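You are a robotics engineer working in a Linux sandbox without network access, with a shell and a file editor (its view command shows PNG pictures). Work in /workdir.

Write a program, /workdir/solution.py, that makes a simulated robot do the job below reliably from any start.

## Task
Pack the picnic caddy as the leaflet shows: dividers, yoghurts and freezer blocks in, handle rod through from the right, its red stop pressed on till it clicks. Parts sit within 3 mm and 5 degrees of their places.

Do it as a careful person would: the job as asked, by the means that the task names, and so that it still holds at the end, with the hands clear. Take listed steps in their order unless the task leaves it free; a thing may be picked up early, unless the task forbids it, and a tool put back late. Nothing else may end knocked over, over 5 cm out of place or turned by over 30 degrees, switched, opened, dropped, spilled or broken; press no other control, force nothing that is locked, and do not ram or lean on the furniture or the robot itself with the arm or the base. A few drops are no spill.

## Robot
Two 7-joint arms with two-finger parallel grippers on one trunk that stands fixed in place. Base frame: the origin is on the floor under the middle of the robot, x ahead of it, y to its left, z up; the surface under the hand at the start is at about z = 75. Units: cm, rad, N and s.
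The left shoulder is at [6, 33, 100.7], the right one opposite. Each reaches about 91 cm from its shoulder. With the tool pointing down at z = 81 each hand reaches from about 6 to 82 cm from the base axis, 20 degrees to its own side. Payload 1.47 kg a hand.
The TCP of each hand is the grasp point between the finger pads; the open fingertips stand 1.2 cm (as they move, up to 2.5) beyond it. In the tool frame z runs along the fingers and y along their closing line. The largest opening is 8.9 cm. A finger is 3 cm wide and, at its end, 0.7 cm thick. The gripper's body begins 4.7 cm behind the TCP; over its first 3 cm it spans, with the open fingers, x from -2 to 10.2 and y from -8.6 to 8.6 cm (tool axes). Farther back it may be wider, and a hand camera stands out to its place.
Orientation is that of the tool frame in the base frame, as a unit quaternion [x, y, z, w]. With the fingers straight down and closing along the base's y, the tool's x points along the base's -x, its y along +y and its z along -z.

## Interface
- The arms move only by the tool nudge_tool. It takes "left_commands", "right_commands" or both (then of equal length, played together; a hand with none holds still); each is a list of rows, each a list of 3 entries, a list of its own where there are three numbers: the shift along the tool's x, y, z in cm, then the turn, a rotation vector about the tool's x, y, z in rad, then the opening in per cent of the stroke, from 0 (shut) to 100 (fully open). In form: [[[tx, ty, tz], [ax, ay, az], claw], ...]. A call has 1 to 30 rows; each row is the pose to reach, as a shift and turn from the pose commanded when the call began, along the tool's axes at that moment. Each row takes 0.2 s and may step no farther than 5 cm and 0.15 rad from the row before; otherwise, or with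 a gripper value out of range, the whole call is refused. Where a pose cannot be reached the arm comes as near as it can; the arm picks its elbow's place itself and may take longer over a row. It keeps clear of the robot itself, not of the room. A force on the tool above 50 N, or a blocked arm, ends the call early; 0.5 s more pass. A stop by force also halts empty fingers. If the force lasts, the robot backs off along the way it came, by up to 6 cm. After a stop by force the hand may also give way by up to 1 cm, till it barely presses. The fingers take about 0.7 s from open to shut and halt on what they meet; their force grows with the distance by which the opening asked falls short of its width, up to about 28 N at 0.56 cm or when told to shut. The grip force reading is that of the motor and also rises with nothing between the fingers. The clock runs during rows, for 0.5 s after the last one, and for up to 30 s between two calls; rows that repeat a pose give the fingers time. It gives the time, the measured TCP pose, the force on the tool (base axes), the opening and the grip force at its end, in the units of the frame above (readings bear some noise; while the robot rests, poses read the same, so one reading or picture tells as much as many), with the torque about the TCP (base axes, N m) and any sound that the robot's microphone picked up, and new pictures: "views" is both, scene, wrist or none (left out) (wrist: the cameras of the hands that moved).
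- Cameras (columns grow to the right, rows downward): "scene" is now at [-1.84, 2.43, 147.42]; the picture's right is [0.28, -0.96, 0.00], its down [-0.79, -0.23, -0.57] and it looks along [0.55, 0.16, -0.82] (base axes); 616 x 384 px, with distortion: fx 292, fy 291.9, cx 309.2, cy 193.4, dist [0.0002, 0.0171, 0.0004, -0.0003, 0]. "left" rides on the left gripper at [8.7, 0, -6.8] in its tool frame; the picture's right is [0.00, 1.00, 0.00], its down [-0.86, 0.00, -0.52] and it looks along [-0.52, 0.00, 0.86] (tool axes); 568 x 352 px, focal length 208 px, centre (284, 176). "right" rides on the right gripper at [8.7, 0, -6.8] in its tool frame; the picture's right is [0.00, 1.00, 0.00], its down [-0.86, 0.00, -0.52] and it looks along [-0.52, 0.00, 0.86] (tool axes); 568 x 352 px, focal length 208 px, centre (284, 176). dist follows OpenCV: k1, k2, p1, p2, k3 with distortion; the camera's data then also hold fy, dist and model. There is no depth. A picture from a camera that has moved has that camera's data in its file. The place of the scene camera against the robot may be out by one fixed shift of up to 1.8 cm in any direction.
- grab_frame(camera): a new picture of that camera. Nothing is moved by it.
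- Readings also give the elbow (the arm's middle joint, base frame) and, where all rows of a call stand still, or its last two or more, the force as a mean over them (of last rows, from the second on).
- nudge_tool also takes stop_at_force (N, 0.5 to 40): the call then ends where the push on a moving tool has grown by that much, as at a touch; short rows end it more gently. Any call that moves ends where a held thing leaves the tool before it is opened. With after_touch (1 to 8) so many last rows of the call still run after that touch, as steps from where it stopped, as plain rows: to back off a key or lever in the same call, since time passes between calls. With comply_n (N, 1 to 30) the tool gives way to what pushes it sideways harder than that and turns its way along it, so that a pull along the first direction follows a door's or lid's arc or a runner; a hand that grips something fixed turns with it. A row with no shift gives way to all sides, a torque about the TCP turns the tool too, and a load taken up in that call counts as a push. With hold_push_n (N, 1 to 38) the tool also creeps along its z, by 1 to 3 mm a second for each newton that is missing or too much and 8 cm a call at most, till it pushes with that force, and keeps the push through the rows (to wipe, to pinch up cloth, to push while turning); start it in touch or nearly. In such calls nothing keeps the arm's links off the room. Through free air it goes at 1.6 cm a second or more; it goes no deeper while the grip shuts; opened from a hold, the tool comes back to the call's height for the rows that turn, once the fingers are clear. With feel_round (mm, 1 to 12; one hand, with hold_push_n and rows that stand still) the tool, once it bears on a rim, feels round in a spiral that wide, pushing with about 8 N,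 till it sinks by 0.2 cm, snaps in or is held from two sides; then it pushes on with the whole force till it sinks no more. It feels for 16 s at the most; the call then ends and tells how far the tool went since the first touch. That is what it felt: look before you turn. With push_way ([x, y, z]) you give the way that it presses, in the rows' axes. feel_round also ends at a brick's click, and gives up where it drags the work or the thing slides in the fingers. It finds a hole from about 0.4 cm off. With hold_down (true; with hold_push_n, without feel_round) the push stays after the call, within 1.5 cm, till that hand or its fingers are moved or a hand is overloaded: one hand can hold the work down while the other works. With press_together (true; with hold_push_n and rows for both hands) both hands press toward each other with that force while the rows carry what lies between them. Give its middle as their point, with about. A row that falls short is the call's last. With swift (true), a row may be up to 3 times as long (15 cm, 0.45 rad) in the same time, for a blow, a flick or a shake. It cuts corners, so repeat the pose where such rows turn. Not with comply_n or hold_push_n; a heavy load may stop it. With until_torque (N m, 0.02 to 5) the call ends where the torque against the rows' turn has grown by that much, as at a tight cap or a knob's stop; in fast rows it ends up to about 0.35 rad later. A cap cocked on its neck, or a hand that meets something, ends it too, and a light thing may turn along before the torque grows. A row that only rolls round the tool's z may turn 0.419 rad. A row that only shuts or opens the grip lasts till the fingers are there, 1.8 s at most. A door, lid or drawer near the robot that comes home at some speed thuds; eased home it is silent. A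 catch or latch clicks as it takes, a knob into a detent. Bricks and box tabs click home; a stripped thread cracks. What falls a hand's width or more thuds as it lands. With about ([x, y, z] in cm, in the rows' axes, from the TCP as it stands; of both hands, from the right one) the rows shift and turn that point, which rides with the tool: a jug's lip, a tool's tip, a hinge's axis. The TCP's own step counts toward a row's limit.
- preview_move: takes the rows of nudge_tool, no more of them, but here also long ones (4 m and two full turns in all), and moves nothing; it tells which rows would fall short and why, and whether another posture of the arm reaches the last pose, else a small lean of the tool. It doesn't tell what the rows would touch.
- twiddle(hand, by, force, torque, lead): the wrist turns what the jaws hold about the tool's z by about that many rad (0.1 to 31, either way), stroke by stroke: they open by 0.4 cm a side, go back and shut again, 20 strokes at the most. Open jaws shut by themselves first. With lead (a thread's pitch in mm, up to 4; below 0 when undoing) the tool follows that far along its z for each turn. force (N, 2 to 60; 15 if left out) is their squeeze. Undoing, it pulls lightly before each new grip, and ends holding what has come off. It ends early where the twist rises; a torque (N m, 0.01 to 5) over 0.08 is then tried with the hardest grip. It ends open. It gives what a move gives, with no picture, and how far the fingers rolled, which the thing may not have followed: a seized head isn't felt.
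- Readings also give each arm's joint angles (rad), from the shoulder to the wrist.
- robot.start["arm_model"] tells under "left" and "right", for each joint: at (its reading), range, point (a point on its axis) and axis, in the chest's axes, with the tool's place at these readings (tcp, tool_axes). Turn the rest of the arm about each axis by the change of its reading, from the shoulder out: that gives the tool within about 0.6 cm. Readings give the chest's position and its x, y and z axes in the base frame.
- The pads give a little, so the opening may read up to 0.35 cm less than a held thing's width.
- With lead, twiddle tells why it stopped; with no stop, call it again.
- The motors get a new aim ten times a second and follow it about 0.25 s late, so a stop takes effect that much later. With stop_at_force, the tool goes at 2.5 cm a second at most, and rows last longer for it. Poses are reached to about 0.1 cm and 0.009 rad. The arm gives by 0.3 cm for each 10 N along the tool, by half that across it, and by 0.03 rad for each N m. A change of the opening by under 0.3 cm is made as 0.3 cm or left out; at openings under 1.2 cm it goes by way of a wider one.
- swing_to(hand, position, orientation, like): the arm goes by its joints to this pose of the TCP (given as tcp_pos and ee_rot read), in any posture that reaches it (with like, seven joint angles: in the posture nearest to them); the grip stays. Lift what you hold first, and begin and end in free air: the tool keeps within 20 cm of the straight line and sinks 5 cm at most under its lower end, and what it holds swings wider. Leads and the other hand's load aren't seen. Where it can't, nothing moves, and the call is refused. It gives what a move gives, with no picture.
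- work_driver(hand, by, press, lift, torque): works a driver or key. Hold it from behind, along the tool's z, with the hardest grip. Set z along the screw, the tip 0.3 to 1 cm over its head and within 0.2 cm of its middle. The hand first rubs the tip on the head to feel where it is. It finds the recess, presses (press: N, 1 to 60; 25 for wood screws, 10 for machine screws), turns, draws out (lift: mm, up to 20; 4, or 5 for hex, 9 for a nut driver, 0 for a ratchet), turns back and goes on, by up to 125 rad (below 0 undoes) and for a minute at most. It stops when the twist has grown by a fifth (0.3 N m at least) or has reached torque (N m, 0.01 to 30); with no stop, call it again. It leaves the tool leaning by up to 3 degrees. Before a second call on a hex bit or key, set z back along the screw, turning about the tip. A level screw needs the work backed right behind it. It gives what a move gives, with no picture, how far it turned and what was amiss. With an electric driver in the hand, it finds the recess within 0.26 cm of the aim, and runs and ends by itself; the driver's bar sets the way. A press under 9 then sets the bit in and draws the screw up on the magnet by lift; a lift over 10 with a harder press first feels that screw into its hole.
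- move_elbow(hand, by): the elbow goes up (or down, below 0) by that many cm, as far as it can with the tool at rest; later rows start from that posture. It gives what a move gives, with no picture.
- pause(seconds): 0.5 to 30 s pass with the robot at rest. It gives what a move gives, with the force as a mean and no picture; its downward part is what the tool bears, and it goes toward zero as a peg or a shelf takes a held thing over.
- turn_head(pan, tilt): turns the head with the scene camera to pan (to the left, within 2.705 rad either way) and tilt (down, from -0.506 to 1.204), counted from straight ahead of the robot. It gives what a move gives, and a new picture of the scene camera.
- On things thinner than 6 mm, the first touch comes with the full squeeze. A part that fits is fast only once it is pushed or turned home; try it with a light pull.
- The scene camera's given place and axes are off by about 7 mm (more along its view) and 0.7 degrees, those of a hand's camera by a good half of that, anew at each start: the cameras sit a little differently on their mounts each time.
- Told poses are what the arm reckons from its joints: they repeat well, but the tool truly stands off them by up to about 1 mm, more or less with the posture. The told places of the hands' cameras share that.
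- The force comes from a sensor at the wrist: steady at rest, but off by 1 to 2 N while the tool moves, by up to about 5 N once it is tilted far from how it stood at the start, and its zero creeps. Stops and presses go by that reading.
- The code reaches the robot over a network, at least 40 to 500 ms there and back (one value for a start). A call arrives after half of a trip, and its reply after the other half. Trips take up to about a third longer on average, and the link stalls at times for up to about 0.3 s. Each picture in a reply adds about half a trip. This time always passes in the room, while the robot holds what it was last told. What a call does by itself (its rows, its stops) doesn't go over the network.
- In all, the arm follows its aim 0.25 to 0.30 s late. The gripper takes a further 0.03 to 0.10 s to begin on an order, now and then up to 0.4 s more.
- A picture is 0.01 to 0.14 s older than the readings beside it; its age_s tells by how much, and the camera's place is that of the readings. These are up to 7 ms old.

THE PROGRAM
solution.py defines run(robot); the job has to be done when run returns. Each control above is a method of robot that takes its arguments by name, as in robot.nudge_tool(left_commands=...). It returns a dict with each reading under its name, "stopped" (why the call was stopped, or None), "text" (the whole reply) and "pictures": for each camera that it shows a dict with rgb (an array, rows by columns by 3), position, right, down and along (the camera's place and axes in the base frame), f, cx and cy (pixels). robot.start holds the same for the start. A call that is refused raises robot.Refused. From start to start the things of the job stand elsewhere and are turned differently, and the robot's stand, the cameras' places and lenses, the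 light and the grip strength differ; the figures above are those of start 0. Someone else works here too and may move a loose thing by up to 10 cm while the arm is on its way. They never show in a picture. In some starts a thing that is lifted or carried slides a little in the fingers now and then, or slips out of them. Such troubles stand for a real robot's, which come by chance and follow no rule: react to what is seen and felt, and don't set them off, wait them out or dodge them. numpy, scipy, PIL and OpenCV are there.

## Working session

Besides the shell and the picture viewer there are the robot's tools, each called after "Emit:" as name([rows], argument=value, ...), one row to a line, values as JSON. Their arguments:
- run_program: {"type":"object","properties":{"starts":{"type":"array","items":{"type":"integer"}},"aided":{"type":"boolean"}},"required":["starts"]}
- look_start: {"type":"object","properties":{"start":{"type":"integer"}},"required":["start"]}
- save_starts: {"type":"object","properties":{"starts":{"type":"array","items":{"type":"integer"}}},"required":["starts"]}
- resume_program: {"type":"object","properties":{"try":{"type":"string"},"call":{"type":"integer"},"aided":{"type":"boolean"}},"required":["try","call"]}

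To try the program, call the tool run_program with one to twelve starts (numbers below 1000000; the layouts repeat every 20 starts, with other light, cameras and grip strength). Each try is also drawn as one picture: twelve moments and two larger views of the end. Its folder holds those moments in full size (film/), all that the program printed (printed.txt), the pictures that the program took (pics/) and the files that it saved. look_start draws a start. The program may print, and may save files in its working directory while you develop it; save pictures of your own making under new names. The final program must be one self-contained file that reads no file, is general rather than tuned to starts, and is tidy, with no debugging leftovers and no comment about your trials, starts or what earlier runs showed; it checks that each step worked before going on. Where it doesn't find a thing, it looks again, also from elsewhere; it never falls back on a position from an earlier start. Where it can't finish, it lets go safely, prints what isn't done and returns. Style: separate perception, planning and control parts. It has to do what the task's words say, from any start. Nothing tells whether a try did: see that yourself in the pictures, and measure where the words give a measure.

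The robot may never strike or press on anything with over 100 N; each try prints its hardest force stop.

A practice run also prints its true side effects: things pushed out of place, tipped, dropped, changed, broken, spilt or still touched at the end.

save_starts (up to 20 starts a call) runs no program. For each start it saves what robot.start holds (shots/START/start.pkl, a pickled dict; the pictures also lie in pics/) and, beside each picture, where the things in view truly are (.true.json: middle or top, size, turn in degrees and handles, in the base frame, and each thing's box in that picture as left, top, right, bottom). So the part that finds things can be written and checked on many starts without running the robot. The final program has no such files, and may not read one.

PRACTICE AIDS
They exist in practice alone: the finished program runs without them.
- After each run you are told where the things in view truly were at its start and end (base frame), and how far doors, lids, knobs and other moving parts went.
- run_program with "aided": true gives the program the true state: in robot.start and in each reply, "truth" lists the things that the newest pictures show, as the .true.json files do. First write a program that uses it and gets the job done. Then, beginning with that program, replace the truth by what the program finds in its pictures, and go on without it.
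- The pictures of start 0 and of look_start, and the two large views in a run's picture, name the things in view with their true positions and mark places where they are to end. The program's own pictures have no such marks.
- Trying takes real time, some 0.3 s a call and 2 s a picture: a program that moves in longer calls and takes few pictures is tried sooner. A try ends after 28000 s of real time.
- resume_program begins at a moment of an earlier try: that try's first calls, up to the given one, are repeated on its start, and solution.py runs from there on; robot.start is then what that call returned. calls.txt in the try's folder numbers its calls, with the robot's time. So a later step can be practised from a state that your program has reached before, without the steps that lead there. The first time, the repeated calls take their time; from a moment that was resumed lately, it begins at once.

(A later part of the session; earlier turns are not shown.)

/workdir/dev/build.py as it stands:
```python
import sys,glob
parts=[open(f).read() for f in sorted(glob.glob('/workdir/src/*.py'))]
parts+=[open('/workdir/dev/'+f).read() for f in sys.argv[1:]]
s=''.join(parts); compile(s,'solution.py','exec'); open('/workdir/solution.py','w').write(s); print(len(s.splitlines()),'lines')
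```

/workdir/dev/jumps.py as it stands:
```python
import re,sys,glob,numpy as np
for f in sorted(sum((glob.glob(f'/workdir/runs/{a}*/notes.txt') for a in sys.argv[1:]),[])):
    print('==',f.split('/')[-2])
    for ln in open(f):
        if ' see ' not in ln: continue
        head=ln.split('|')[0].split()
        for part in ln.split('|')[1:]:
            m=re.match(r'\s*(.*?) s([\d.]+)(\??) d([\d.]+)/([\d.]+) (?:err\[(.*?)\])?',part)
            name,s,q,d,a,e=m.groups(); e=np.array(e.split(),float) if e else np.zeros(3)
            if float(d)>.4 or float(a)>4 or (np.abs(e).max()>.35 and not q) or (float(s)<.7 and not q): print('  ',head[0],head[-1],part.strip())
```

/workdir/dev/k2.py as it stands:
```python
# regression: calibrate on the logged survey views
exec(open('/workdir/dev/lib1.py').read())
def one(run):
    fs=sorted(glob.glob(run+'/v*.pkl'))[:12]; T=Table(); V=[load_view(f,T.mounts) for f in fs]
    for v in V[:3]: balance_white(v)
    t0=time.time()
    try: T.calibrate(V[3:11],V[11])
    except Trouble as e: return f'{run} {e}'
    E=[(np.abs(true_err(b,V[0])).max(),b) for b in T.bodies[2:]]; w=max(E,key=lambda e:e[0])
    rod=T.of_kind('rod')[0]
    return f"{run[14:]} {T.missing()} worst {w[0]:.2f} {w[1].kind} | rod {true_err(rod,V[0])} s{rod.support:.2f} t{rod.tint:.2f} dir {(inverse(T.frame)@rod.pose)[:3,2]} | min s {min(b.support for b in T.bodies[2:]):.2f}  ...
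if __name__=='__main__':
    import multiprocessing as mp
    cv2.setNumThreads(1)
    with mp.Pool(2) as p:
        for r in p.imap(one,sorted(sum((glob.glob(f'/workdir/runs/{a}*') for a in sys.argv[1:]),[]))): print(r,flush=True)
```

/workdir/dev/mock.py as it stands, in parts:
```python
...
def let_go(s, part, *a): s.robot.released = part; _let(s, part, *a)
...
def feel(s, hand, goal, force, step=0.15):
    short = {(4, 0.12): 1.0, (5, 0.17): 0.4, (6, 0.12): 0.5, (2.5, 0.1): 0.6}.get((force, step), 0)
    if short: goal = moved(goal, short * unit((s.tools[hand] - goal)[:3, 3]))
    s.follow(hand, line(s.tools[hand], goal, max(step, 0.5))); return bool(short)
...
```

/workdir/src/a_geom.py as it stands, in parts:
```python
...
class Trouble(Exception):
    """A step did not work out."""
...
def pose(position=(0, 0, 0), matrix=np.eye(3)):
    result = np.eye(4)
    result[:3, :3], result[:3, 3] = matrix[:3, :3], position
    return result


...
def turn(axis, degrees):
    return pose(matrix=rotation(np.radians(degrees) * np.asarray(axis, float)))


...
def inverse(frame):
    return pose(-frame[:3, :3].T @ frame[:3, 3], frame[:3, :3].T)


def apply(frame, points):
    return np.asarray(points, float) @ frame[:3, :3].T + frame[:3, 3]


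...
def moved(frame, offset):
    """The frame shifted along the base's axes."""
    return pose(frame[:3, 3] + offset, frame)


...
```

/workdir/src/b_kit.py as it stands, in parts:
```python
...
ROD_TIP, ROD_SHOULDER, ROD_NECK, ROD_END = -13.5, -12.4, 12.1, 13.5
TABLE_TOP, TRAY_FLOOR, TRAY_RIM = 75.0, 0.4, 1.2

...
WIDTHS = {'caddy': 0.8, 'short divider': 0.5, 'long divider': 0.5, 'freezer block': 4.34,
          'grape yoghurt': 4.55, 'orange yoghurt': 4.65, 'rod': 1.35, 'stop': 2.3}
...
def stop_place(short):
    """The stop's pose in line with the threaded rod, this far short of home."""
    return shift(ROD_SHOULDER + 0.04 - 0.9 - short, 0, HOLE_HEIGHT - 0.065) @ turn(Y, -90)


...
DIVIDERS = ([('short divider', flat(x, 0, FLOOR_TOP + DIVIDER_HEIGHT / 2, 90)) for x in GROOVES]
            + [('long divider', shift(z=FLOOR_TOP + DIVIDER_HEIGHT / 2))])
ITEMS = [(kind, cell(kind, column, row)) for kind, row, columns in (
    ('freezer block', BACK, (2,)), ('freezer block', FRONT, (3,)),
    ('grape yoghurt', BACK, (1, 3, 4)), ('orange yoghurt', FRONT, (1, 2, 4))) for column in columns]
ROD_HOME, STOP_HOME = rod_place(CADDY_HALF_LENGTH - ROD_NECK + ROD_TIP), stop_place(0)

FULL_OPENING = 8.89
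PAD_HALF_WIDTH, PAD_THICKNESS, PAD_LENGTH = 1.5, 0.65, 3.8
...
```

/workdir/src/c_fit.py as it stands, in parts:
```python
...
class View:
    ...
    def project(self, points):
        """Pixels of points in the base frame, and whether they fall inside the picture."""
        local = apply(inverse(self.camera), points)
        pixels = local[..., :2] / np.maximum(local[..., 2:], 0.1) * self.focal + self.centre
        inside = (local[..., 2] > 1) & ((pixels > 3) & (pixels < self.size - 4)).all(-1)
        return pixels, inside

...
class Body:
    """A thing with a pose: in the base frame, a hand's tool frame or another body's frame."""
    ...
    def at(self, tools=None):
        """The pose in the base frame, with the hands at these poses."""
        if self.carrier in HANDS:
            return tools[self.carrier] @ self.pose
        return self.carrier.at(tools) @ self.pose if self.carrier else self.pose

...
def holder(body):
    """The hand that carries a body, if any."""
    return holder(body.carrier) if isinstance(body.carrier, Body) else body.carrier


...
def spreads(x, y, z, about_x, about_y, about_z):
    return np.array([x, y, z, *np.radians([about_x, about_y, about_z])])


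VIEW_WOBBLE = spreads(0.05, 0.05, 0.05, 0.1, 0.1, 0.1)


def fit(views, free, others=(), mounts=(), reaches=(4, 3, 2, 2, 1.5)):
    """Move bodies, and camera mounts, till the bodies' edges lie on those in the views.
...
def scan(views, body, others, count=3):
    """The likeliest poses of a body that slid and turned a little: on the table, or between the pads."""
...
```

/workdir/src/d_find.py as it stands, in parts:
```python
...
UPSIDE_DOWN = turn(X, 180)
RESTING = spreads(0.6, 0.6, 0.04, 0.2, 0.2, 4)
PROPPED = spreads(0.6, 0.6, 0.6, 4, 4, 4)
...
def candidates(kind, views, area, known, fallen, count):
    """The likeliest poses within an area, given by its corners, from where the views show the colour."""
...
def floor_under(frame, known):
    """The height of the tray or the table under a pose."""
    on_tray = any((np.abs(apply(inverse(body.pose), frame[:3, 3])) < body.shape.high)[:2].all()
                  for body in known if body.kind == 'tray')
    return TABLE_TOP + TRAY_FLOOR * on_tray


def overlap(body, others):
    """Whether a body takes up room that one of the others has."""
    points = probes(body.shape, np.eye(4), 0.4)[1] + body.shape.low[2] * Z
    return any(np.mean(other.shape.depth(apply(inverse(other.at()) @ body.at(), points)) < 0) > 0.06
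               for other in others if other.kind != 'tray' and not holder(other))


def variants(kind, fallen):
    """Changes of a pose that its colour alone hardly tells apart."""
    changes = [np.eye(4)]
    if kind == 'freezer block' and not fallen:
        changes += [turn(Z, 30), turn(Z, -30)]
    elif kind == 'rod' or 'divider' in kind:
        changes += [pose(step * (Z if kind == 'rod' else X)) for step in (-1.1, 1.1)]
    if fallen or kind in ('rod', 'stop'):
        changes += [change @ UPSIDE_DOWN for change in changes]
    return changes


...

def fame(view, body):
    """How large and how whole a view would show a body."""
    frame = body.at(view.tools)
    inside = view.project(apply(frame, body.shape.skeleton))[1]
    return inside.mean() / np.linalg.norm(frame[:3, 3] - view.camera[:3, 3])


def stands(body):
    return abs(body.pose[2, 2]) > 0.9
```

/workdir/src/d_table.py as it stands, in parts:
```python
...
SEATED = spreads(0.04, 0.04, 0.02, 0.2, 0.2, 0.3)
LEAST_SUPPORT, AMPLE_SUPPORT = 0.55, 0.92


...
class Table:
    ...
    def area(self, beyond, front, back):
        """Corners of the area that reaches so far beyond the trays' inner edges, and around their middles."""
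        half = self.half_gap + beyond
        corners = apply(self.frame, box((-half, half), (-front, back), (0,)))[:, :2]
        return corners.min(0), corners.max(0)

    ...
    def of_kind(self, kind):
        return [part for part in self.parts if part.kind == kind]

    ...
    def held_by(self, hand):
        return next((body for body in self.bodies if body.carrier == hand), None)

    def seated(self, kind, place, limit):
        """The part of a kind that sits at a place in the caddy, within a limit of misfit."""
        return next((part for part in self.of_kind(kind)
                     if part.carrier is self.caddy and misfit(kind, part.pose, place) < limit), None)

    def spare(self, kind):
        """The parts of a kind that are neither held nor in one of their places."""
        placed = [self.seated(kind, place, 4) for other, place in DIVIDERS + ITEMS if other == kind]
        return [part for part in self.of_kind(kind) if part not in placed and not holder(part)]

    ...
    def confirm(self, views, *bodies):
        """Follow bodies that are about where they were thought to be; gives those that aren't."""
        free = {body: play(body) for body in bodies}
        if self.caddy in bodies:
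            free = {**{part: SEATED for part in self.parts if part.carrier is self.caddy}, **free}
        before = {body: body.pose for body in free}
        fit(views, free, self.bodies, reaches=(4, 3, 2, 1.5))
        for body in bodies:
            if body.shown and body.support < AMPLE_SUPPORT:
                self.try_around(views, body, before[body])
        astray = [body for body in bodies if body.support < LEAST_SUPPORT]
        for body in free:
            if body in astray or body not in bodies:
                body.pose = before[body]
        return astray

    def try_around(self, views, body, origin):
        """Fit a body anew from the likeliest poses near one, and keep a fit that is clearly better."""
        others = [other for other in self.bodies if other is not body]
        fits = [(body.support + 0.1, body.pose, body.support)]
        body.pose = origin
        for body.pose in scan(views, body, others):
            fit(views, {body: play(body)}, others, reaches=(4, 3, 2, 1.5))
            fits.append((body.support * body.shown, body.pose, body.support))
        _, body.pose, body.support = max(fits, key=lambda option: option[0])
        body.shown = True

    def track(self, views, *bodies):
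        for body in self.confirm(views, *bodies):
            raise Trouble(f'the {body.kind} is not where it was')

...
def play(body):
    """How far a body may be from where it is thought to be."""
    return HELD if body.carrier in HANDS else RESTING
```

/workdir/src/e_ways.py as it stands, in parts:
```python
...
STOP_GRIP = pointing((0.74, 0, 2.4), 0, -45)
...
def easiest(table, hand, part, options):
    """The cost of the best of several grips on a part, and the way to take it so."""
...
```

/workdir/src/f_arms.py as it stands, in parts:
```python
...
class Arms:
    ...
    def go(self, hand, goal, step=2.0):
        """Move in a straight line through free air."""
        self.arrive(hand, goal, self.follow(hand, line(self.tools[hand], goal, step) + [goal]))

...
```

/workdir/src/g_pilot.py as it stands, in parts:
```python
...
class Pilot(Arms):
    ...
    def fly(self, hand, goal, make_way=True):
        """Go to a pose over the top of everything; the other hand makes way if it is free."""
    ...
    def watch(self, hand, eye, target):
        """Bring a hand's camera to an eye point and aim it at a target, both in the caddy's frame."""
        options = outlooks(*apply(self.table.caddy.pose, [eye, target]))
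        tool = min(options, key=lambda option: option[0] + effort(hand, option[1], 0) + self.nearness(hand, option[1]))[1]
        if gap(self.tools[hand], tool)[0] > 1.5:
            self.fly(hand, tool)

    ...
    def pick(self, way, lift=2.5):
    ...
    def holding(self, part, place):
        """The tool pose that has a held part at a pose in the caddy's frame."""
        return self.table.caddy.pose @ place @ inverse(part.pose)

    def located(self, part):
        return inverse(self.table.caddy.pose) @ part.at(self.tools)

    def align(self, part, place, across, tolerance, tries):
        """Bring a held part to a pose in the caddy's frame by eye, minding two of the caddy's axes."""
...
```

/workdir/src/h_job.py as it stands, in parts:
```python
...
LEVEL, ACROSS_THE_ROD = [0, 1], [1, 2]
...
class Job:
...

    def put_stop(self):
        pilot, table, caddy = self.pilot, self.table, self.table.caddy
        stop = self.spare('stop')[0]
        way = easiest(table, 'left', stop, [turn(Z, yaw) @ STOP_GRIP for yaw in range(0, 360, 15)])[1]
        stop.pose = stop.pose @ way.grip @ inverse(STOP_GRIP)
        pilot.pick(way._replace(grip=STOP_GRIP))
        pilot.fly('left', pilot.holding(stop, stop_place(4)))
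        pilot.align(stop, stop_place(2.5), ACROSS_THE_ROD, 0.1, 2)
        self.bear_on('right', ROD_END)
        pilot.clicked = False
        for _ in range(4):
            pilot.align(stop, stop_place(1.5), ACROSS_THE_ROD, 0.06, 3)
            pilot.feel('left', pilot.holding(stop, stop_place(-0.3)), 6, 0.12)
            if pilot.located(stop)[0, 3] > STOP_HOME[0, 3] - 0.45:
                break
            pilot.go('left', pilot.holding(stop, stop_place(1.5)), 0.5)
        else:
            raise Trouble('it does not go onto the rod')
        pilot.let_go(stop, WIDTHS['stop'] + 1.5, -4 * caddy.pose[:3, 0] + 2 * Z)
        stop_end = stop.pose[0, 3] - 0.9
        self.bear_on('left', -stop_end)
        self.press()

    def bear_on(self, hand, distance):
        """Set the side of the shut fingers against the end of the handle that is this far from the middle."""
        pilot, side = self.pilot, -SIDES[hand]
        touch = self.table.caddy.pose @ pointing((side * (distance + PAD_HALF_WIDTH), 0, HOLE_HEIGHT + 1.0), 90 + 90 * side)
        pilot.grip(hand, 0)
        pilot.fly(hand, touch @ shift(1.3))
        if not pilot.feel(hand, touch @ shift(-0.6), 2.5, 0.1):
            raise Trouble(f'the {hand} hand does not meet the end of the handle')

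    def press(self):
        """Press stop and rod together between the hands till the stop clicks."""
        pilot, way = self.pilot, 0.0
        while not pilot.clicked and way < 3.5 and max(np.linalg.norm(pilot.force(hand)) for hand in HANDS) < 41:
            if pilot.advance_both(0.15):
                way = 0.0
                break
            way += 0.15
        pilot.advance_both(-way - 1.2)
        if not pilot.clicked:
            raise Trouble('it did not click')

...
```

```bash
cd /workdir && python - <<'E'
p='src/d_find.py'; s=open(p).read()
old=s[s.index("def variants"):s.index("def fame")]
new='''def variants(kind, frame, fallen):
    """Poses that the colour alone hardly tells from a given one."""
    frames = [frame]
    if kind == 'freezer block' and not fallen:
        frames += [frame @ turn(Z, 30), frame @ turn(Z, -30)]
    if kind == 'rod':
        frames += [moved(frame, ROD_CRADLE * Z)]
    if fallen or kind in ('rod', 'stop'):
        frames += [frame @ UPSIDE_DOWN for frame in frames]
    return frames


def merit(body):
    return body.support + 0.5 * body.tint - 0.1 * (body.pose[2, 2] < -0.9)


def find(kind, views, area, known, count, fallen=False):
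    """Up to count further bodies of a kind that the views show within an area."""
    options = []
    for score, frame in candidates(kind, views, area, known, fallen, count + 2):
        frame = moved(frame, (floor_under(frame, known) - TABLE_TOP) * Z)
        bodies = [Body(kind, variant) for variant in variants(kind, frame, fallen)]
        near = sorted(views, key=lambda view: -fame(view, bodies[0]))[:4]
        for body in bodies:
            fit(near, {body: RESTING}, known, reaches=(8, 5, 3, 2))
            if 0.4 < body.support and (kind == 'rod' or 'divider' in kind):
                try_around(near, body, body.pose, known, RESTING, 0.0)
            if not stands(body):
                fit(near, {body: PROPPED}, known)
        options += [(score + merit(body), body) for body in bodies]
    found = []
    for total, body in sorted(options, key=lambda option: -option[0]):
        if total > 1.15 and len(found) < count and not overlap(body, known + found):
            found.append(body)
    return found


'''
s=s.replace(old,new); open(p,'w').write(s)
p='src/b_kit.py'; s=open(p).read()
s=s.replace("TABLE_TOP, TRAY_FLOOR, TRAY_RIM = 75.0, 0.4, 1.2","TABLE_TOP, TRAY_FLOOR, TRAY_RIM, ROD_CRADLE = 75.0, 0.4, 1.2, 0.48"); open(p,'w').write(s)
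p='src/c_fit.py'; s=open(p).read()
s+='''

def apparent_shift(views, body, frame):
    """By how many pixels a body would move in the views, at the most, if it had another pose."""
    change = inverse(body.pose) @ frame
    points = [body.shape.low * Z, body.shape.high * Z] if body.shape.profile else np.vstack(body.shape.corners)
    shifts = [0.0]
    for view in views:
        (a, inside), (b, _) = (view.project(apply(body.at(view.tools) @ t, points)) for t in (np.eye(4), change))
        shifts += list(np.linalg.norm(a - b, axis=1)[inside])
    return max(shifts)


def try_around(views, body, origin, others, spread, margin):
    """Fit a body anew from the likeliest poses near one; keep a fit that is plainly another, and better by a margin."""
    first = body.pose
    fits = [(body.support + margin, body.pose, body.support, body.tint)]
    body.pose = origin
    for body.pose in scan(views, body, others):
        fit(views, {body: spread}, others, reaches=(4, 3, 2, 1.5))
        if body.shown and apparent_shift(views, body, first) > 3:
            fits.append((body.support, body.pose, body.support, body.tint))
    _, body.pose, body.support, body.tint = max(fits, key=lambda option: option[0])
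    body.shown = True
'''
open(p,'w').write(s)
p='src/d_table.py'; s=open(p).read()
old=s[s.index("    def try_around"):s.index("    def track")]
s=s.replace(old,'')
s=s.replace('''            if body.shown and body.support < AMPLE_SUPPORT:
                self.try_around(views, body, before[body])
''','''            boxed_in = body.carrier is self.caddy and body.kind != 'rod'
            if body.shown and body.support < AMPLE_SUPPORT and not boxed_in:
                others = [other for other in self.bodies if other is not body]
                try_around(views, body, before[body], others, play(body), 0.1)
''')
open(p,'w').write(s)
E
OMP_NUM_THREADS=1 OPENBLAS_NUM_THREADS=1 python dev/k2.py 017 018 019_start4 019_start6
```

```text
017_start0 [] worst 0.13 short divider | rod [0.04 0.06 0.06] s0.95 t0.89 dir [1.   0.01 0.  ] | min s 0.47 t 0.85 34s
017_start1 [] worst 0.19 short divider | rod [ 0.02 -0.02  0.01] s0.91 t0.87 dir [ 1.    0.01 -0.  ] | min s 0.49 t 0.85 25s
017_start14 [] worst 0.14 stop | rod [-0.08 -0.03 -0.  ] s1.00 t0.94 dir [ 1.    0.03 -0.  ] | min s 0.77 t 0.83 36s
017_start2 [] worst 0.11 short divider | rod [-0.01 -0.03 -0.05] s0.95 t0.88 dir [ 1.   -0.06  0.  ] | min s 0.90 t 0.64 36s
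017_start3 [] worst 0.12 long divider | rod [-0.11  0.01 -0.  ] s0.92 t0.89 dir [ 1.   -0.07  0.  ] | min s 0.59 t 0.84 35s
017_start5 [] worst 0.11 grape yoghurt | rod [ 0.02  0.03 -0.1 ] s0.91 t0.83 dir [ 1.  0. -0.] | min s 0.51 t 0.75 34s
018_start1 [] worst 0.18 short divider | rod [ 0.01 -0.   -0.02] s0.94 t0.87 dir [ 1.    0.01 -0.  ] | min s 0.47 t 0.83 32s
018_start14 [] worst 0.15 stop | rod [-0.09 -0.04  0.  ] s0.99 t0.95 dir [ 1.    0.03 -0.  ] | min s 0.73 t 0.82 32s
019_start4 [] worst 0.17 short divider | rod [ 0.09  0.01 -0.09] s0.97 t0.37 dir [ 1.    0.01 -0.  ] | min s 0.71 t 0.37 28s
019_start6 [] worst 0.14 orange yoghurt | rod [-0.06  0.03 -0.02] s0.98 t0.85 dir [ 1.   -0.05  0.  ] | min s 0.72 t 0.70 33s
```

```bash
cd /workdir && python - <<'E'
p='src/d_find.py'; s=open(p).read()
s=s.replace("if 0.4 < body.support and (kind","if 0.4 < body.support < AMPLE_SUPPORT and (kind"); open(p,'w').write(s)
p='src/d_table.py'; s=open(p).read()
s=s.replace("LEAST_SUPPORT, AMPLE_SUPPORT = 0.55, 0.92\n","")
s=s.replace("for other, place in DIVIDERS + ITEMS if other == kind]","for other, place in PLACES if other == kind]")
open(p,'w').write(s)
p='src/c_fit.py'; s=open(p).read()
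s=s.replace("VIEW_WOBBLE = spreads(0.05, 0.05, 0.05, 0.1, 0.1, 0.1)\n","VIEW_WOBBLE = spreads(0.05, 0.05, 0.05, 0.1, 0.1, 0.1)\nLEAST_SUPPORT, AMPLE_SUPPORT = 0.55, 0.92\n"); open(p,'w').write(s)
p='src/b_kit.py'; s=open(p).read()
s=s.replace("stop_place(0)\n","stop_place(0)\nPLACES = DIVIDERS + ITEMS + [('rod', ROD_HOME), ('stop', STOP_HOME)]\n"); open(p,'w').write(s)
p='src/h_job.py'; s=open(p).read()
old=s[s.index("    def put_stop"):s.index("    def bear_on")]
new='''    def put_stop(self):
        """The left hand sets the stop on the rod's tip and presses it on; the right backs the rod."""
        pilot, table = self.pilot, self.table
        stop = table.seated('stop', STOP_HOME, 4) or self.fetch_stop()
        if holder(stop):
            pilot.fly('left', pilot.holding(stop, stop_place(4)))
            pilot.watch('right', (-3, -20, 23), (-14, 0, 13))
            pilot.align(stop, stop_place(2.5), ACROSS_THE_ROD, 0.1, 3)
        self.bear_on('right', table.of_kind('rod')[0].pose[0, 3] + ROD_END)
        if holder(stop):
            self.start_stop(stop)
        self.bear_on('left', stop.shape.high[2] - stop.pose[0, 3])
        self.press()

    def fetch_stop(self):
        stop = self.table.held_by('left')
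        if not stop:
            stop = self.spare('stop')[0]
            way = easiest(self.table, 'left', stop, [turn(Z, yaw) @ STOP_GRIP for yaw in range(0, 360, 15)])[1]
            stop.pose = stop.pose @ way.grip @ inverse(STOP_GRIP)
            self.pilot.pick(way._replace(grip=STOP_GRIP))
        return stop

    def start_stop(self, stop):
        """Slide the stop over the rod's tip, up to its catch, and leave it there."""
        pilot = self.pilot
        for _ in range(4):
            pilot.align(stop, stop_place(1.6), ACROSS_THE_ROD, 0.06, 3)
            met = pilot.feel('left', pilot.holding(stop, stop_place(-1.2)), 6, 0.12)
            if met and pilot.located(stop)[0, 3] > STOP_HOME[0, 3] - 0.45:
                pilot.let_go(stop, WIDTHS['stop'] + 1.5, -4 * self.table.caddy.pose[:3, 0] + 2 * Z)
                stop.pose = stop_place(0.2)
                return
            pilot.go('left', pilot.holding(stop, stop_place(1.6)), 0.5)
        raise Trouble('it does not go onto the rod')

'''
s=s.replace(old,new)
s=s.replace("        pilot, way = self.pilot, 0.0\n","        pilot, way = self.pilot, 0.0\n        pilot.clicked = False\n")
open(p,'w').write(s)
E
grep -h 'rest stop' runs/01[89]*/notes.txt | tail -9; grep -h 'feel left 6' runs/01[89]*/notes.txt | tail -30 | grep -v 'False short \[ *-*0\.0' ; sed -i 's/(6, 0.12): 0.5/(6, 0.12): 1.4/' dev/mock.py; python dev/build.py hooks.py; (python dev/mock.py 1 2 3 4 7 > /tmp/mock_a.txt 2>&1 &) ; python dev/mock.py 8 11 15 18 5 > /tmp/mock_b.txt 2>&1; sleep 10; cat /tmp/mock_a.txt /tmp/mock_b.txt
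```

```text
433 815   rest stop in caddy [-13.05  -0.06  14.02] [-1.  0.  0.] 1.0
384 757   rest stop in caddy [-13.12   0.09  14.05] [-1. -0. -0.] 0.93
384 720   rest stop in caddy [-13.12  -0.01  13.97] [-1.   -0.01  0.01] 0.87
422 885   rest stop in caddy [-13.12  -0.01  13.98] [-1.  0. -0.] 0.93
429 796   rest stop in caddy [-12.99   0.04  14.  ] [-1. -0. -0.] 0.97
435 942   rest stop in caddy [-13.03   0.06  13.95] [-1. -0.  0.] 1.0
379 845   rest stop in caddy [-13.16   0.02  13.96] [-1. -0.  0.] 0.95
404 758   rest stop in caddy [-13.17   0.04  13.99] [-1.    0.    0.01] 0.84
122 250   feel left 6 False short [0.   0.05 0.  ] [-0.1  0.4 -0.8]
422 885   feel left 6 False short [-0.    0.16  0.  ] [-0.1  3.  -0.7]
54 116   feel left 6 False short [-0.   -0.04 -0.05] [-0.2 -0.1 -0.1]
96 213   feel left 6 False short [ 0.   -0.01 -0.02] [-0.1 -0.3 -0.1]
124 267   feel left 6 False short [-0.   -0.01 -0.01] [ 0.   0.2 -0.3]
2098 lines
1 calls 265 [] {'gap': (0.93, 'put in the freezer block'), '-strain': (-1.54, 'find the kit'), 'room': (-0.05, 'press the stop on')} 21
2 calls 293 [] {'gap': (1.19, 'put in the orange yoghurt'), '-strain': (np.float64(-1.31), 'put in the grape yoghurt'), 'room': (-0.05, 'press the stop on')} 24
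3 calls 276 [] {'gap': (2.1, 'put in the freezer block'), '-strain': (-1.25, 'find the kit'), 'room': (-0.05, 'press the stop on')} 21
4 calls 317 [] {'gap': (1.62, 'put in the short divider'), '-strain': (np.float64(-0.78), 'put in the grape yoghurt'), 'room': (-0.05, 'press the stop on')} 23
7 calls 295 [] {'gap': (1.23, 'thread the rod'), '-strain': (np.float64(-1.15), 'put in the grape yoghurt'), 'room': (-0.05, 'press the stop on')} 24
8 calls 274 [] {'gap': (1.78, 'put in the orange yoghurt'), '-strain': (-0.88, 'find the kit'), 'room': (-0.05, 'press the stop on')} 22
11 calls 290 [] {'gap': (1.85, 'put in the freezer block'), '-strain': (-1.28, 'find the kit'), 'room': (-0.05, 'press the stop on')} 22
15 calls 294 [] {'gap': (1.23, 'thread the rod'), '-strain': (-1.26, 'find the kit'), 'room': (-0.05, 'press the stop on')} 24
18 calls 294 [] {'gap': (1.81, 'put in the short divider'), '-strain': (-1.26, 'find the kit'), 'room': (-0.05, 'press the stop on')} 21
5 calls 268 [] {'gap': (1.23, 'thread the rod'), '-strain': (-1.12, 'find the kit'), 'room': (-0.05, 'press the stop on')} 19
```

```bash
cd /workdir && sed -i 's/stop.pose = stop_place(0.2)/stop.pose = STOP_HOME/; s/touch @ shift(-0.6), 2.5, 0.1/touch @ shift(-0.8), 2.5, 0.1/; s/pilot.fly(hand, touch @ shift(1.3))/pilot.fly(hand, touch @ shift(1.5))/' src/h_job.py && sed -i 's/(2.5, 0.1): 0.6/(2.5, 0.1): 0.8/' dev/mock.py && python dev/build.py hooks.py
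```

```text
2098 lines
```

Emit:
run_program(starts=[27,28,29,30,31,32], aided=true)

```text
start 27: the program ran to its end; ended at 1491 s after 642 calls; force stops 0; side effects: pc berry on the floor; picture: runs/020_start27/film.png
truly, at the start (base frame, cm): wooden picnic caddy middle [59.6, 10.9, 82.8], turned -95.0 degrees; short divider middle [52.3, 48.3, 77.8], turned -89.0 degrees; short divider middle [52.6, 33.5, 77.8], turned -89.0 degrees; short divider middle [47.3, 48.2, 77.8], turned -89.0 degrees; long divider middle [57.2, 41.0, 77.8], turned -89.0 degrees; handle rod middle [42.0, 40.7, 77.0], turned -73.0 degrees; sealed grape yoghurt middle [53.5, -8.3, 80.3], turned -90.0 degrees; sealed grape yoghurt middle [53.5, -15.9, 80.3], turned -90.0 degrees; sealed grape yoghurt middle [53.5, -23.5, 80.3], turned -90.0 degrees; blue freezer block middle [53.5, -31.1, 80.2], turned -90.0 degrees; sealed orange yoghurt middle [44.3, -8.3, 80.3], turned -90.0 degrees; sealed orange yoghurt middle [44.3, -15.9, 80.3], turned -90.0 degrees; sealed orange yoghurt middle [44.3, -23.5, 80.3], turned -90.0 degrees; blue freezer block middle [44.3, -31.1, 80.2], turned -90.0 degrees; red end stop middle [47.2, 33.4, 76.3], turned -89.0 degrees; right caddy tray middle [48.9, -19.7, 75.6], turned -90.0 degrees
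truly, at the end (base frame, cm): wooden picnic caddy middle [59.5, 10.9, 82.8], turned -95.0 degrees; short divider middle [59.5, 11.0, 78.1], turned -5.0 degrees; short divider middle [60.0, 16.6, 78.1], turned -5.0 degrees; short divider middle [59.0, 5.3, 78.1], turned -5.0 degrees; long divider middle [59.5, 11.0, 78.1], turned 85.0 degrees; handle rod middle [42.0, 40.7, 77.0], turned -128.0 degrees; sealed grape yoghurt middle [63.2, 19.0, 80.6], turned -96.0 degrees; sealed grape yoghurt middle [42.9, 8.7, 2.3], turned -32.0 degrees; sealed grape yoghurt middle [62.2, 7.9, 80.6], turned -95.0 degrees; blue freezer block middle [56.5, 8.4, 80.5], turned -95.0 degrees; sealed orange yoghurt middle [44.3, -8.3, 80.3], turned -90.0 degrees; sealed orange yoghurt middle [44.3, -15.9, 80.3], turned -90.0 degrees; sealed orange yoghurt middle [44.3, -23.5, 80.3], turned -90.0 degrees; blue freezer block middle [62.7, 13.4, 80.5], turned -95.0 degrees; red end stop middle [47.1, 33.4, 76.3], turned -89.0 degrees; left caddy tray middle [49.2, 40.8, 75.9], turned -89.0 degrees
[109] put in the short divider: the short divider is not where it was
[231] put in the grape yoghurt: the left hand fell short by 12.9 cm (stopped in row 7 (left hand): the held thing left the tool; the com
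[291] put in the grape yoghurt: the left hand fell short by 20.8 cm (stopped in row 4 (left hand): the held thing left the tool; the com
[369] put in the grape yoghurt: no grape yoghurt was found
[642] Not done: put in the grape yoghurt; put in the orange yoghurt; put in the orange yoghurt; put in the orange yoghurt; check the pac
calls 642 clock 1491

start 28: the program ran to its end; ended at 835 s after 423 calls; force stops 0; side effects: none; picture: runs/020_start28/film.png
truly, at the start (base frame, cm): wooden picnic caddy middle [45.2, 11.1, 82.8], turned 145.0 degrees; short divider middle [42.7, 48.4, 77.8], turned -90.0 degrees; short divider middle [42.7, 33.6, 77.8], turned -90.0 degrees; short divider middle [37.7, 48.4, 77.8], turned -90.0 degrees; long divider middle [47.5, 41.0, 77.8], turned -90.0 degrees; handle rod middle [32.3, 41.0, 77.0], turned -74.0 degrees; sealed grape yoghurt middle [42.9, -10.5, 80.3], turned -89.0 degrees; sealed grape yoghurt middle [43.0, -18.1, 80.3], turned -89.0 degrees; sealed grape yoghurt middle [43.2, -25.7, 80.3], turned -89.0 degrees; blue freezer block middle [43.3, -33.3, 80.2], turned -89.0 degrees; sealed orange yoghurt middle [33.7, -10.7, 80.3], turned -89.0 degrees; sealed orange yoghurt middle [33.8, -18.3, 80.3], turned -89.0 degrees; sealed orange yoghurt middle [34.0, -25.9, 80.3], turned -89.0 degrees; blue freezer block middle [34.1, -33.5, 80.2], turned -89.0 degrees; red end stop middle [37.3, 33.6, 76.3], turned -90.0 degrees; right caddy tray middle [38.5, -22.0, 75.6], turned -89.0 degrees
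truly, at the end (base frame, cm): wooden picnic caddy middle [45.4, 10.9, 82.8], turned -91.0 degrees; short divider middle [45.5, 16.6, 78.1], turned -1.0 degrees; short divider middle [45.2, 5.2, 78.1], turned 179.0 degrees; short divider middle [45.4, 10.9, 78.1], turned -1.0 degrees; long divider middle [45.3, 10.9, 78.1], turned -91.0 degrees; handle rod middle [45.3, 10.7, 88.9], turned 179.0 degrees; sealed grape yoghurt middle [48.4, 19.3, 80.6], turned -91.0 degrees; sealed grape yoghurt middle [48.2, 8.0, 80.6], turned -91.0 degrees; sealed grape yoghurt middle [48.1, 2.4, 80.6], turned -92.0 degrees; blue freezer block middle [48.4, 13.7, 80.5], turned -92.0 degrees; sealed orange yoghurt middle [42.7, 19.4, 80.6], turned -91.0 degrees; sealed orange yoghurt middle [42.7, 13.8, 80.6], turned -91.0 degrees; sealed orange yoghurt middle [42.4, 2.5, 80.6], turned -92.0 degrees; blue freezer block middle [42.5, 8.1, 80.5], turned -91.0 degrees; red end stop middle [45.6, 24.0, 88.9], turned -1.0 degrees; left caddy tray middle [39.5, 41.0, 75.9], turned -90.0 degrees
[423] The caddy is packed.
calls 423 clock 835

start 29: the program ran to its end; ended at 865 s after 443 calls; force stops 0; side effects: none; picture: runs/020_start29/film.png
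truly, at the start (base frame, cm): wooden picnic caddy middle [53.8, 19.8, 82.8], turned -85.0 degrees; short divider middle [46.6, 57.2, 77.8], turned -89.0 degrees; short divider middle [46.9, 42.4, 77.8], turned -89.0 degrees; short divider middle [41.6, 57.1, 77.8], turned -89.0 degrees; long divider middle [51.6, 49.9, 77.8], turned -89.0 degrees; handle rod middle [36.4, 49.6, 77.0], turned -73.0 degrees; sealed grape yoghurt middle [48.9, 0.9, 80.3], turned -91.0 degrees; sealed grape yoghurt middle [48.8, -6.7, 80.3], turned -91.0 degrees; sealed grape yoghurt middle [48.8, -14.3, 80.3], turned -91.0 degrees; blue freezer block middle [48.7, -21.9, 80.2], turned -91.0 degrees; sealed orange yoghurt middle [39.7, 1.0, 80.3], turned -91.0 degrees; sealed orange yoghurt middle [39.6, -6.6, 80.3], turned -91.0 degrees; sealed orange yoghurt middle [39.6, -14.2, 80.3], turned -91.0 degrees; blue freezer block middle [39.5, -21.8, 80.2], turned -91.0 degrees; red end stop middle [41.5, 42.3, 76.3], turned -89.0 degrees; right caddy tray middle [44.2, -10.4, 75.6], turned -91.0 degrees
truly, at the end (base frame, cm): wooden picnic caddy middle [54.1, 19.6, 82.8], turned -85.0 degrees; short divider middle [54.1, 19.6, 78.1], turned 5.0 degrees; short divider middle [53.7, 25.3, 78.1], turned 5.0 degrees; short divider middle [54.6, 13.9, 78.1], turned 5.0 degrees; long divider middle [54.1, 19.6, 78.1], turned 94.0 degrees; handle rod middle [54.1, 19.6, 88.9], turned 5.0 degrees; sealed grape yoghurt middle [57.2, 17.2, 80.6], turned -86.0 degrees; sealed grape yoghurt middle [56.2, 28.4, 80.6], turned -86.0 degrees; sealed grape yoghurt middle [57.6, 11.4, 80.6], turned -87.0 degrees; blue freezer block middle [51.6, 16.7, 80.5], turned -86.0 degrees; sealed orange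 yoghurt middle [50.5, 27.9, 80.6], turned -86.0 degrees; sealed orange yoghurt middle [51.0, 22.2, 80.6], turned -85.0 degrees; sealed orange yoghurt middle [52.0, 11.0, 80.6], turned -89.0 degrees; blue freezer block middle [56.7, 22.8, 80.5], turned -86.0 degrees; red end stop middle [53.1, 32.7, 88.9], turned 5.0 degrees; left caddy tray middle [43.6, 49.8, 75.9], turned -89.0 degrees
[237] put in the orange yoghurt: the left hand fell short by 36.8 cm (stopped in row 4 (left hand): the held thing left the tool; the co
[443] The caddy is packed.
calls 443 clock 865

start 30: the program ran to its end; ended at 944 s after 434 calls; force stops 0; side effects: none; picture: runs/020_start30/film.png
truly, at the start (base frame, cm): wooden picnic caddy middle [49.6, 0.4, 82.8], turned 138.0 degrees; short divider middle [46.0, 41.1, 77.8], turned -88.0 degrees; short divider middle [46.4, 26.3, 77.8], turned -88.0 degrees; short divider middle [41.0, 41.0, 77.8], turned -88.0 degrees; long divider middle [51.0, 33.9, 77.8], turned -88.0 degrees; handle rod middle [35.8, 33.4, 77.0], turned -72.0 degrees; sealed grape yoghurt middle [47.5, -20.1, 80.3], turned -88.0 degrees; sealed grape yoghurt middle [47.8, -27.7, 80.3], turned -88.0 degrees; sealed grape yoghurt middle [48.1, -35.3, 80.3], turned -88.0 degrees; blue freezer block middle [48.3, -42.9, 80.2], turned -88.0 degrees; sealed orange yoghurt middle [38.4, -20.4, 80.3], turned -88.0 degrees; sealed orange yoghurt middle [38.6, -28.0, 80.3], turned -88.0 degrees; sealed orange yoghurt middle [38.9, -35.6, 80.3], turned -88.0 degrees; blue freezer block middle [39.1, -43.2, 80.2], turned -88.0 degrees; red end stop middle [41.0, 26.2, 76.3], turned -88.0 degrees; right caddy tray middle [43.3, -31.6,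 75.6], turned -88.0 degrees
truly, at the end (base frame, cm): wooden picnic caddy middle [49.8, 0.5, 82.8], turned -90.0 degrees; short divider middle [49.9, -5.2, 78.1], turned 0.0 degrees; short divider middle [49.8, 6.2, 78.1], turned 0.0 degrees; short divider middle [49.8, 0.5, 78.1], turned 0.0 degrees; long divider middle [49.8, 0.5, 78.1], turned 90.0 degrees; handle rod middle [49.8, 0.3, 88.9], turned -1.0 degrees; sealed grape yoghurt middle [52.7, -2.3, 80.6], turned -90.0 degrees; sealed grape yoghurt middle [52.7, 9.1, 80.6], turned -90.0 degrees; sealed grape yoghurt middle [52.7, -8.0, 80.6], turned -90.0 degrees; blue freezer block middle [47.0, -2.3, 80.5], turned -90.0 degrees; sealed orange yoghurt middle [46.9, 3.3, 80.6], turned -89.0 degrees; sealed orange yoghurt middle [46.8, 9.0, 80.6], turned -90.0 degrees; sealed orange yoghurt middle [46.9, -8.0, 80.6], turned -90.0 degrees; blue freezer block middle [52.7, 3.4, 80.5], turned -90.0 degrees; red end stop middle [49.7, 13.5, 88.9], turned 0.0 degrees; right caddy tray middle [43.3, -31.6, 75.6], turned -88.0 degrees
[434] The caddy is packed.
calls 434 clock 944

start 31: the program ran to its end; ended at 831 s after 411 calls; force stops 0; side effects: none; picture: runs/020_start31/film.png
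truly, at the start (base frame, cm): wooden picnic caddy middle [51.6, 26.6, 82.8], turned -81.0 degrees; short divider middle [46.2, 64.1, 77.8], turned -88.0 degrees; short divider middle [46.6, 49.3, 77.8], turned -88.0 degrees; short divider middle [41.2, 63.9, 77.8], turned -88.0 degrees; long divider middle [51.2, 56.8, 77.8], turned -88.0 degrees; handle rod middle [36.0, 56.4, 77.0], turned -73.0 degrees; sealed grape yoghurt middle [48.0, 1.2, 80.3], turned -92.0 degrees; sealed grape yoghurt middle [47.7, -6.4, 80.3], turned -92.0 degrees; sealed grape yoghurt middle [47.4, -14.0, 80.3], turned -92.0 degrees; blue freezer block middle [47.1, -21.6, 80.2], turned -92.0 degrees; sealed orange yoghurt middle [38.8, 1.5, 80.3], turned -92.0 degrees; sealed orange yoghurt middle [38.5, -6.1, 80.3], turned -92.0 degrees; sealed orange yoghurt middle [38.2, -13.7, 80.3], turned -92.0 degrees; blue freezer block middle [37.9, -21.2, 80.2], turned -92.0 degrees; red end stop middle [41.2, 49.1, 76.3], turned -88.0 degrees; bar spoon middle [57.5, -16.0, 75.4], turned 88.0 degrees
truly, at the end (base frame, cm): wooden picnic caddy middle [48.1, 26.6, 82.8], turned -90.0 degrees; short divider middle [48.1, 26.6, 78.1], turned 180.0 degrees; short divider middle [48.1, 32.3, 78.1], turned 180.0 degrees; short divider middle [48.1, 21.0, 78.1], turned 180.0 degrees; long divider middle [48.1, 26.6, 78.1], turned 90.0 degrees; handle rod middle [48.1, 26.5, 88.9], turned 180.0 degrees; sealed grape yoghurt middle [50.9, 23.8, 80.6], turned -90.0 degrees; sealed grape yoghurt middle [51.0, 35.2, 80.6], turned -91.0 degrees; sealed grape yoghurt middle [51.0, 18.1, 80.6], turned -91.0 degrees; blue freezer block middle [45.4, 23.9, 80.5], turned -90.0 degrees; sealed orange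 yoghurt middle [45.3, 29.5, 80.6], turned -91.0 degrees; sealed orange yoghurt middle [45.4, 35.1, 80.6], turned -90.0 degrees; sealed orange yoghurt middle [45.2, 18.2, 80.6], turned -91.0 degrees; blue freezer block middle [51.1, 29.5, 80.5], turned -90.0 degrees; red end stop middle [48.1, 39.7, 88.9], turned 0.0 degrees; paper straw middle [62.3, 78.1, 85.8], turned -84.0 degrees
[411] The caddy is packed.
calls 411 clock 831

start 32: the program ran to its end; ended at 906 s after 436 calls; force stops 0; side effects: none; picture: runs/020_start32/film.png
truly, at the start (base frame, cm): wooden picnic caddy middle [55.0, 8.4, 82.8], turned -103.0 degrees; short divider middle [46.9, 46.0, 77.8], turned -90.0 degrees; short divider middle [46.9, 31.2, 77.8], turned -90.0 degrees; short divider middle [41.9, 46.0, 77.8], turned -90.0 degrees; long divider middle [51.7, 38.6, 77.8], turned -90.0 degrees; handle rod middle [36.5, 38.6, 77.0], turned -74.0 degrees; sealed grape yoghurt middle [47.3, -13.8, 80.3], turned -88.0 degrees; sealed grape yoghurt middle [47.6, -21.4, 80.3], turned -88.0 degrees; sealed grape yoghurt middle [47.8, -29.0, 80.3], turned -88.0 degrees; blue freezer block middle [48.1, -36.6, 80.2], turned -88.0 degrees; sealed orange yoghurt middle [38.1, -14.1, 80.3], turned -88.0 degrees; sealed orange yoghurt middle [38.4, -21.7, 80.3], turned -88.0 degrees; sealed orange yoghurt middle [38.6, -29.3, 80.3], turned -88.0 degrees; blue freezer block middle [38.9, -36.9, 80.2], turned -88.0 degrees; red end stop middle [41.5, 31.2, 76.3], turned -90.0 degrees; right caddy tray middle [43.1, -25.3, 75.6], turned -88.0 degrees
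truly, at the end (base frame, cm): wooden picnic caddy middle [51.5, 8.4, 82.8], turned -91.0 degrees; short divider middle [51.5, 8.4, 78.1], turned -1.0 degrees; short divider middle [51.6, 14.1, 78.1], turned -1.0 degrees; short divider middle [51.4, 2.7, 78.1], turned -1.0 degrees; long divider middle [51.5, 8.4, 78.1], turned -91.0 degrees; handle rod middle [51.5, 8.2, 88.9], turned 178.0 degrees; sealed grape yoghurt middle [54.5, 16.9, 80.6], turned -91.0 degrees; sealed grape yoghurt middle [54.4, 5.5, 80.6], turned -92.0 degrees; sealed grape yoghurt middle [54.3, -0.2, 80.6], turned -91.0 degrees; blue freezer block middle [48.8, 5.7, 80.5], turned -89.0 degrees; sealed orange yoghurt middle [48.8, 16.9, 80.6], turned -92.0 degrees; sealed orange yoghurt middle [48.7, 11.3, 80.6], turned -91.0 degrees; sealed orange yoghurt middle [48.6, 0.0, 80.6], turned -91.0 degrees; blue freezer block middle [54.4, 11.2, 80.5], turned -91.0 degrees; red end stop middle [51.7, 21.5, 88.9], turned -1.0 degrees; left caddy tray middle [43.7, 38.6, 75.9], turned -90.0 degrees
[436] The caddy is packed.
calls 436 clock 906
```

```bash
cd /workdir && python dev/jumps.py 020 | cut -c1-120 | awk '/==/{n=0} n++<14'; echo; awk '$1>=100 && $1<=114 || $1>=205 && $1<=232 || $1>=280 && $1<=292' runs/020_start27/notes.txt | cut -c1-210 | grep -v 'push on the tool'; awk '$1>=226 && $1<=232 || $1>=287 && $1<=291' runs/020_start27/log.txt | cut -c1-200
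```

```text
== 020_start27
   109 l+r short divider s0.52 d0.00/0.0 err[-0.03  0.06  0.06] tilt 0
   125 l+r long divider@l s0.93 d0.45/3.7 err[-0.03 -0.08  0.07] tilt 4
   326 r+r+r+r grape yoghurt s0.75 d0.47/0.1 err[-0.01  0.23  0.  ] tilt 0
== 020_start28
== 020_start29
   36 l+r short divider@l s0.78 d0.09/0.4 err[-0.06  0.04  1.4 ] tilt 0
   39 l+r short divider@l s0.96 d1.14/0.5 err[-0.09  0.    0.22] tilt 0
   353 l+r rod@r s0.94 d0.79/3.6 err[-0.01  0.04  0.07] tilt 94
== 020_start30
== 020_start31
== 020_start32
   155 l+r long divider@l s0.68 d0.05/0.5 err[ 0.04 -0.08  0.18] tilt 0

100 220   see l+r | caddy s0.97 d0.01/0.0 err[0.08 0.02 0.12] tilt 0 | short divider@l s0.90 d0.06/0.5 err[ 0.1  -0.07  0.05] tilt 0
103 223   see l+r | caddy s0.98 d0.01/0.0 err[0.08 0.02 0.11] tilt 0 | short divider@l s0.89 d0.04/0.2 err[ 0.1  -0.07  0.02] tilt 1
104 228   feel left 3 False short [ 0.03  0.   -0.06] [ 0.2  0.4 -0.4]
105 234   feel left 5 True short [ 0.03 -0.06  0.41] [-0.1  0.4  0.9]
105 234   rest short divider in caddy [5.76 0.06 3.11] [ 0.   -0.01  1.  ] 0.89
109 237   see l+r | caddy s0.98 d0.22/0.2 err[0.1  0.02 0.12] tilt 0 | short divider s0.52 d0.00/0.0 err[-0.03  0.06  0.06] tilt 0
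109 237 PRINT put in the short divider: the short divider is not where it was
109 237 RECOVER
113 240   see s+l+r | caddy s0.96 d0.01/0.1 err[0.1  0.03 0.11] tilt 0
113 240   see s+l+r | freezer block s0.91 d0.06/0.5 err[-0.1  -0.12  0.03] tilt 0 | freezer block s0.92 d0.07/1.0 err[-0.06 -0.14  0.05] tilt 0 | grape yoghurt s0.82 d0.09/0.1 err[-0.07 -0.09  0.02] tilt 0 | gr
113 240 STEP put in the long divider
113 240   plan long divider 0.0 left [57.21 40.8  77.81] yaw -89 open 2.2 0.0s
207 447   see l | caddy s0.96 d0.01/0.1 err[ 0.08 -0.    0.11] tilt 0 | grape yoghurt s0.95 d0.18/0.0 err[ 0.01 -0.06  0.08] tilt 0
207 447 STEP put in the grape yoghurt
207 447   plan grape yoghurt 6.02 left [ 53.43 -15.99  80.32] yaw -90 open 6.25 3.5s
207 447   plan grape yoghurt 0.0 right [ 53.43 -15.99  80.32] yaw -150 open 6.25 3.8s
211 463   see r | grape yoghurt s0.88 d0.07/0.1 err[ 0.   -0.07  0.02] tilt 0
213 467   feel right 7 False short [ 0.06 -0.01  0.  ] [0.3 0.8 0.5]
214 469   grip right grape yoghurt asked 4.22 got 4.48 8.6
218 480   feel right 5 False short [ 0.01 -0.04 -0.03] [ 0.5  0.6 -0.6]
219 483   feel right 4 True short [0.01 0.04 1.32] [0.  0.4 0.6]
219 483   rest grape yoghurt  [41.13  6.88 79.9 ] [-0. -0.  1.] 0.88
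221 486   plan grape yoghurt 0.83 left [41.13  6.88 79.9 ] yaw -90 open 6.25 1.8s
226 501   see l | grape yoghurt s0.95 d0.13/0.1 err[ 0.05 -0.08  0.01] tilt 0
228 504   feel left 7 False short [0.08 0.05 0.  ] [-0.3  0.  -0.3]
229 507   grip left grape yoghurt asked 4.22 got 4.51 7.9
231 511    ! nudge_tool heard: thud | heard: thud
231 511    ! nudge_tool stopped in row 7 (left hand): the held thing left the tool; the commanded pose is now the measured one | heard: thud
231 511 PRINT put in the grape yoghurt: the left hand fell short by 12.9 cm (stopped in row 7 (left hand): the held thing left the tool; the commanded pose is now the measured one)
231 511 RECOVER
231 511 FORGET grape yoghurt [49.27  7.23 91.49]
281 636   plan grape yoghurt 0.68 left [41.13  6.88 79.9 ] yaw -90 open 6.25 1.4s
286 650   see l | grape yoghurt s0.89 d0.11/0.1 err[ 0.04 -0.14  0.02] tilt 0
288 654   feel left 7 False short [-0.    0.06 -0.01] [-0.4 -0.2 -0.2]
289 656   grip left grape yoghurt asked 4.22 got 4.43 7.0
291 659    ! nudge_tool stopped in row 4 (left hand): the held thing left the tool; the commanded pose is now the measured one | heard: None
291 659 PRINT put in the grape yoghurt: the left hand fell short by 20.8 cm (stopped in row 4 (left hand): the held thing left the tool; the commanded pose is now the measured one)
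291 659 RECOVER
291 659 FORGET grape yoghurt [41.35  6.91 91.36]
227 nudge_tool 502.3 {} ('L', 2, [41.2, 6.85, 88.1], [10.7, 29.81, 129.91], 2.203, 6.21, [-0.1, -0.1, -0.3]) 
228 nudge_tool 504.5 {'stop_at_force': 7} ('L', 7, [41.33, 6.88, 85.59], [12.2, 29.72, 129.58], 2.229, 6.21, [-0.3, 0.0, -0.3]) 
229 nudge_tool 506.7 {} ('L', 2, [41.29, 6.78, 85.66], [12.2, 29.72, 129.58], 2.243, 4.51, [0.7, 0.2, 2.0]) 
230 nudge_tool 508.5 {} ('L', 5, [41.28, 6.84, 88.05], [10.7, 29.81, 129.89], 2.208, 4.51, [-0.6, 0.0, -1.9]) 
231 nudge_tool 510.7 {} ('L', 12, [49.27, 7.18, 97.24], [14.0, 30.0, 129.2], 2.122, 4.08, [-0.5, -0.1, -0.5]) STOP
287 nudge_tool 652.2 {} ('L', 2, [41.19, 6.81, 87.97], [10.6, 29.8, 129.9], 2.215, 6.29, [-0.6, -0.4, 0.0]) 
288 nudge_tool 654.3 {'stop_at_force': 7} ('L', 6, [41.24, 6.92, 85.58], [12.11, 29.5, 129.61], 2.238, 6.29, [-0.4, -0.2, -0.2]) 
289 nudge_tool 655.7 {} ('L', 2, [41.26, 6.87, 85.73], [12.0, 29.49, 129.58], 2.238, 4.43, [-0.3, -0.7, 1.7]) 
290 nudge_tool 657.5 {} ('L', 5, [41.28, 6.95, 88.16], [10.61, 29.8, 129.9], 2.201, 4.43, [-0.6, -0.4, -1.4]) 
291 nudge_tool 658.9 {} ('L', 12, [41.35, 6.97, 97.17], [6.89, 30.58, 130.39], 2.154, 4.16, [-0.1, -0.4, 0.0]) STOP
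```

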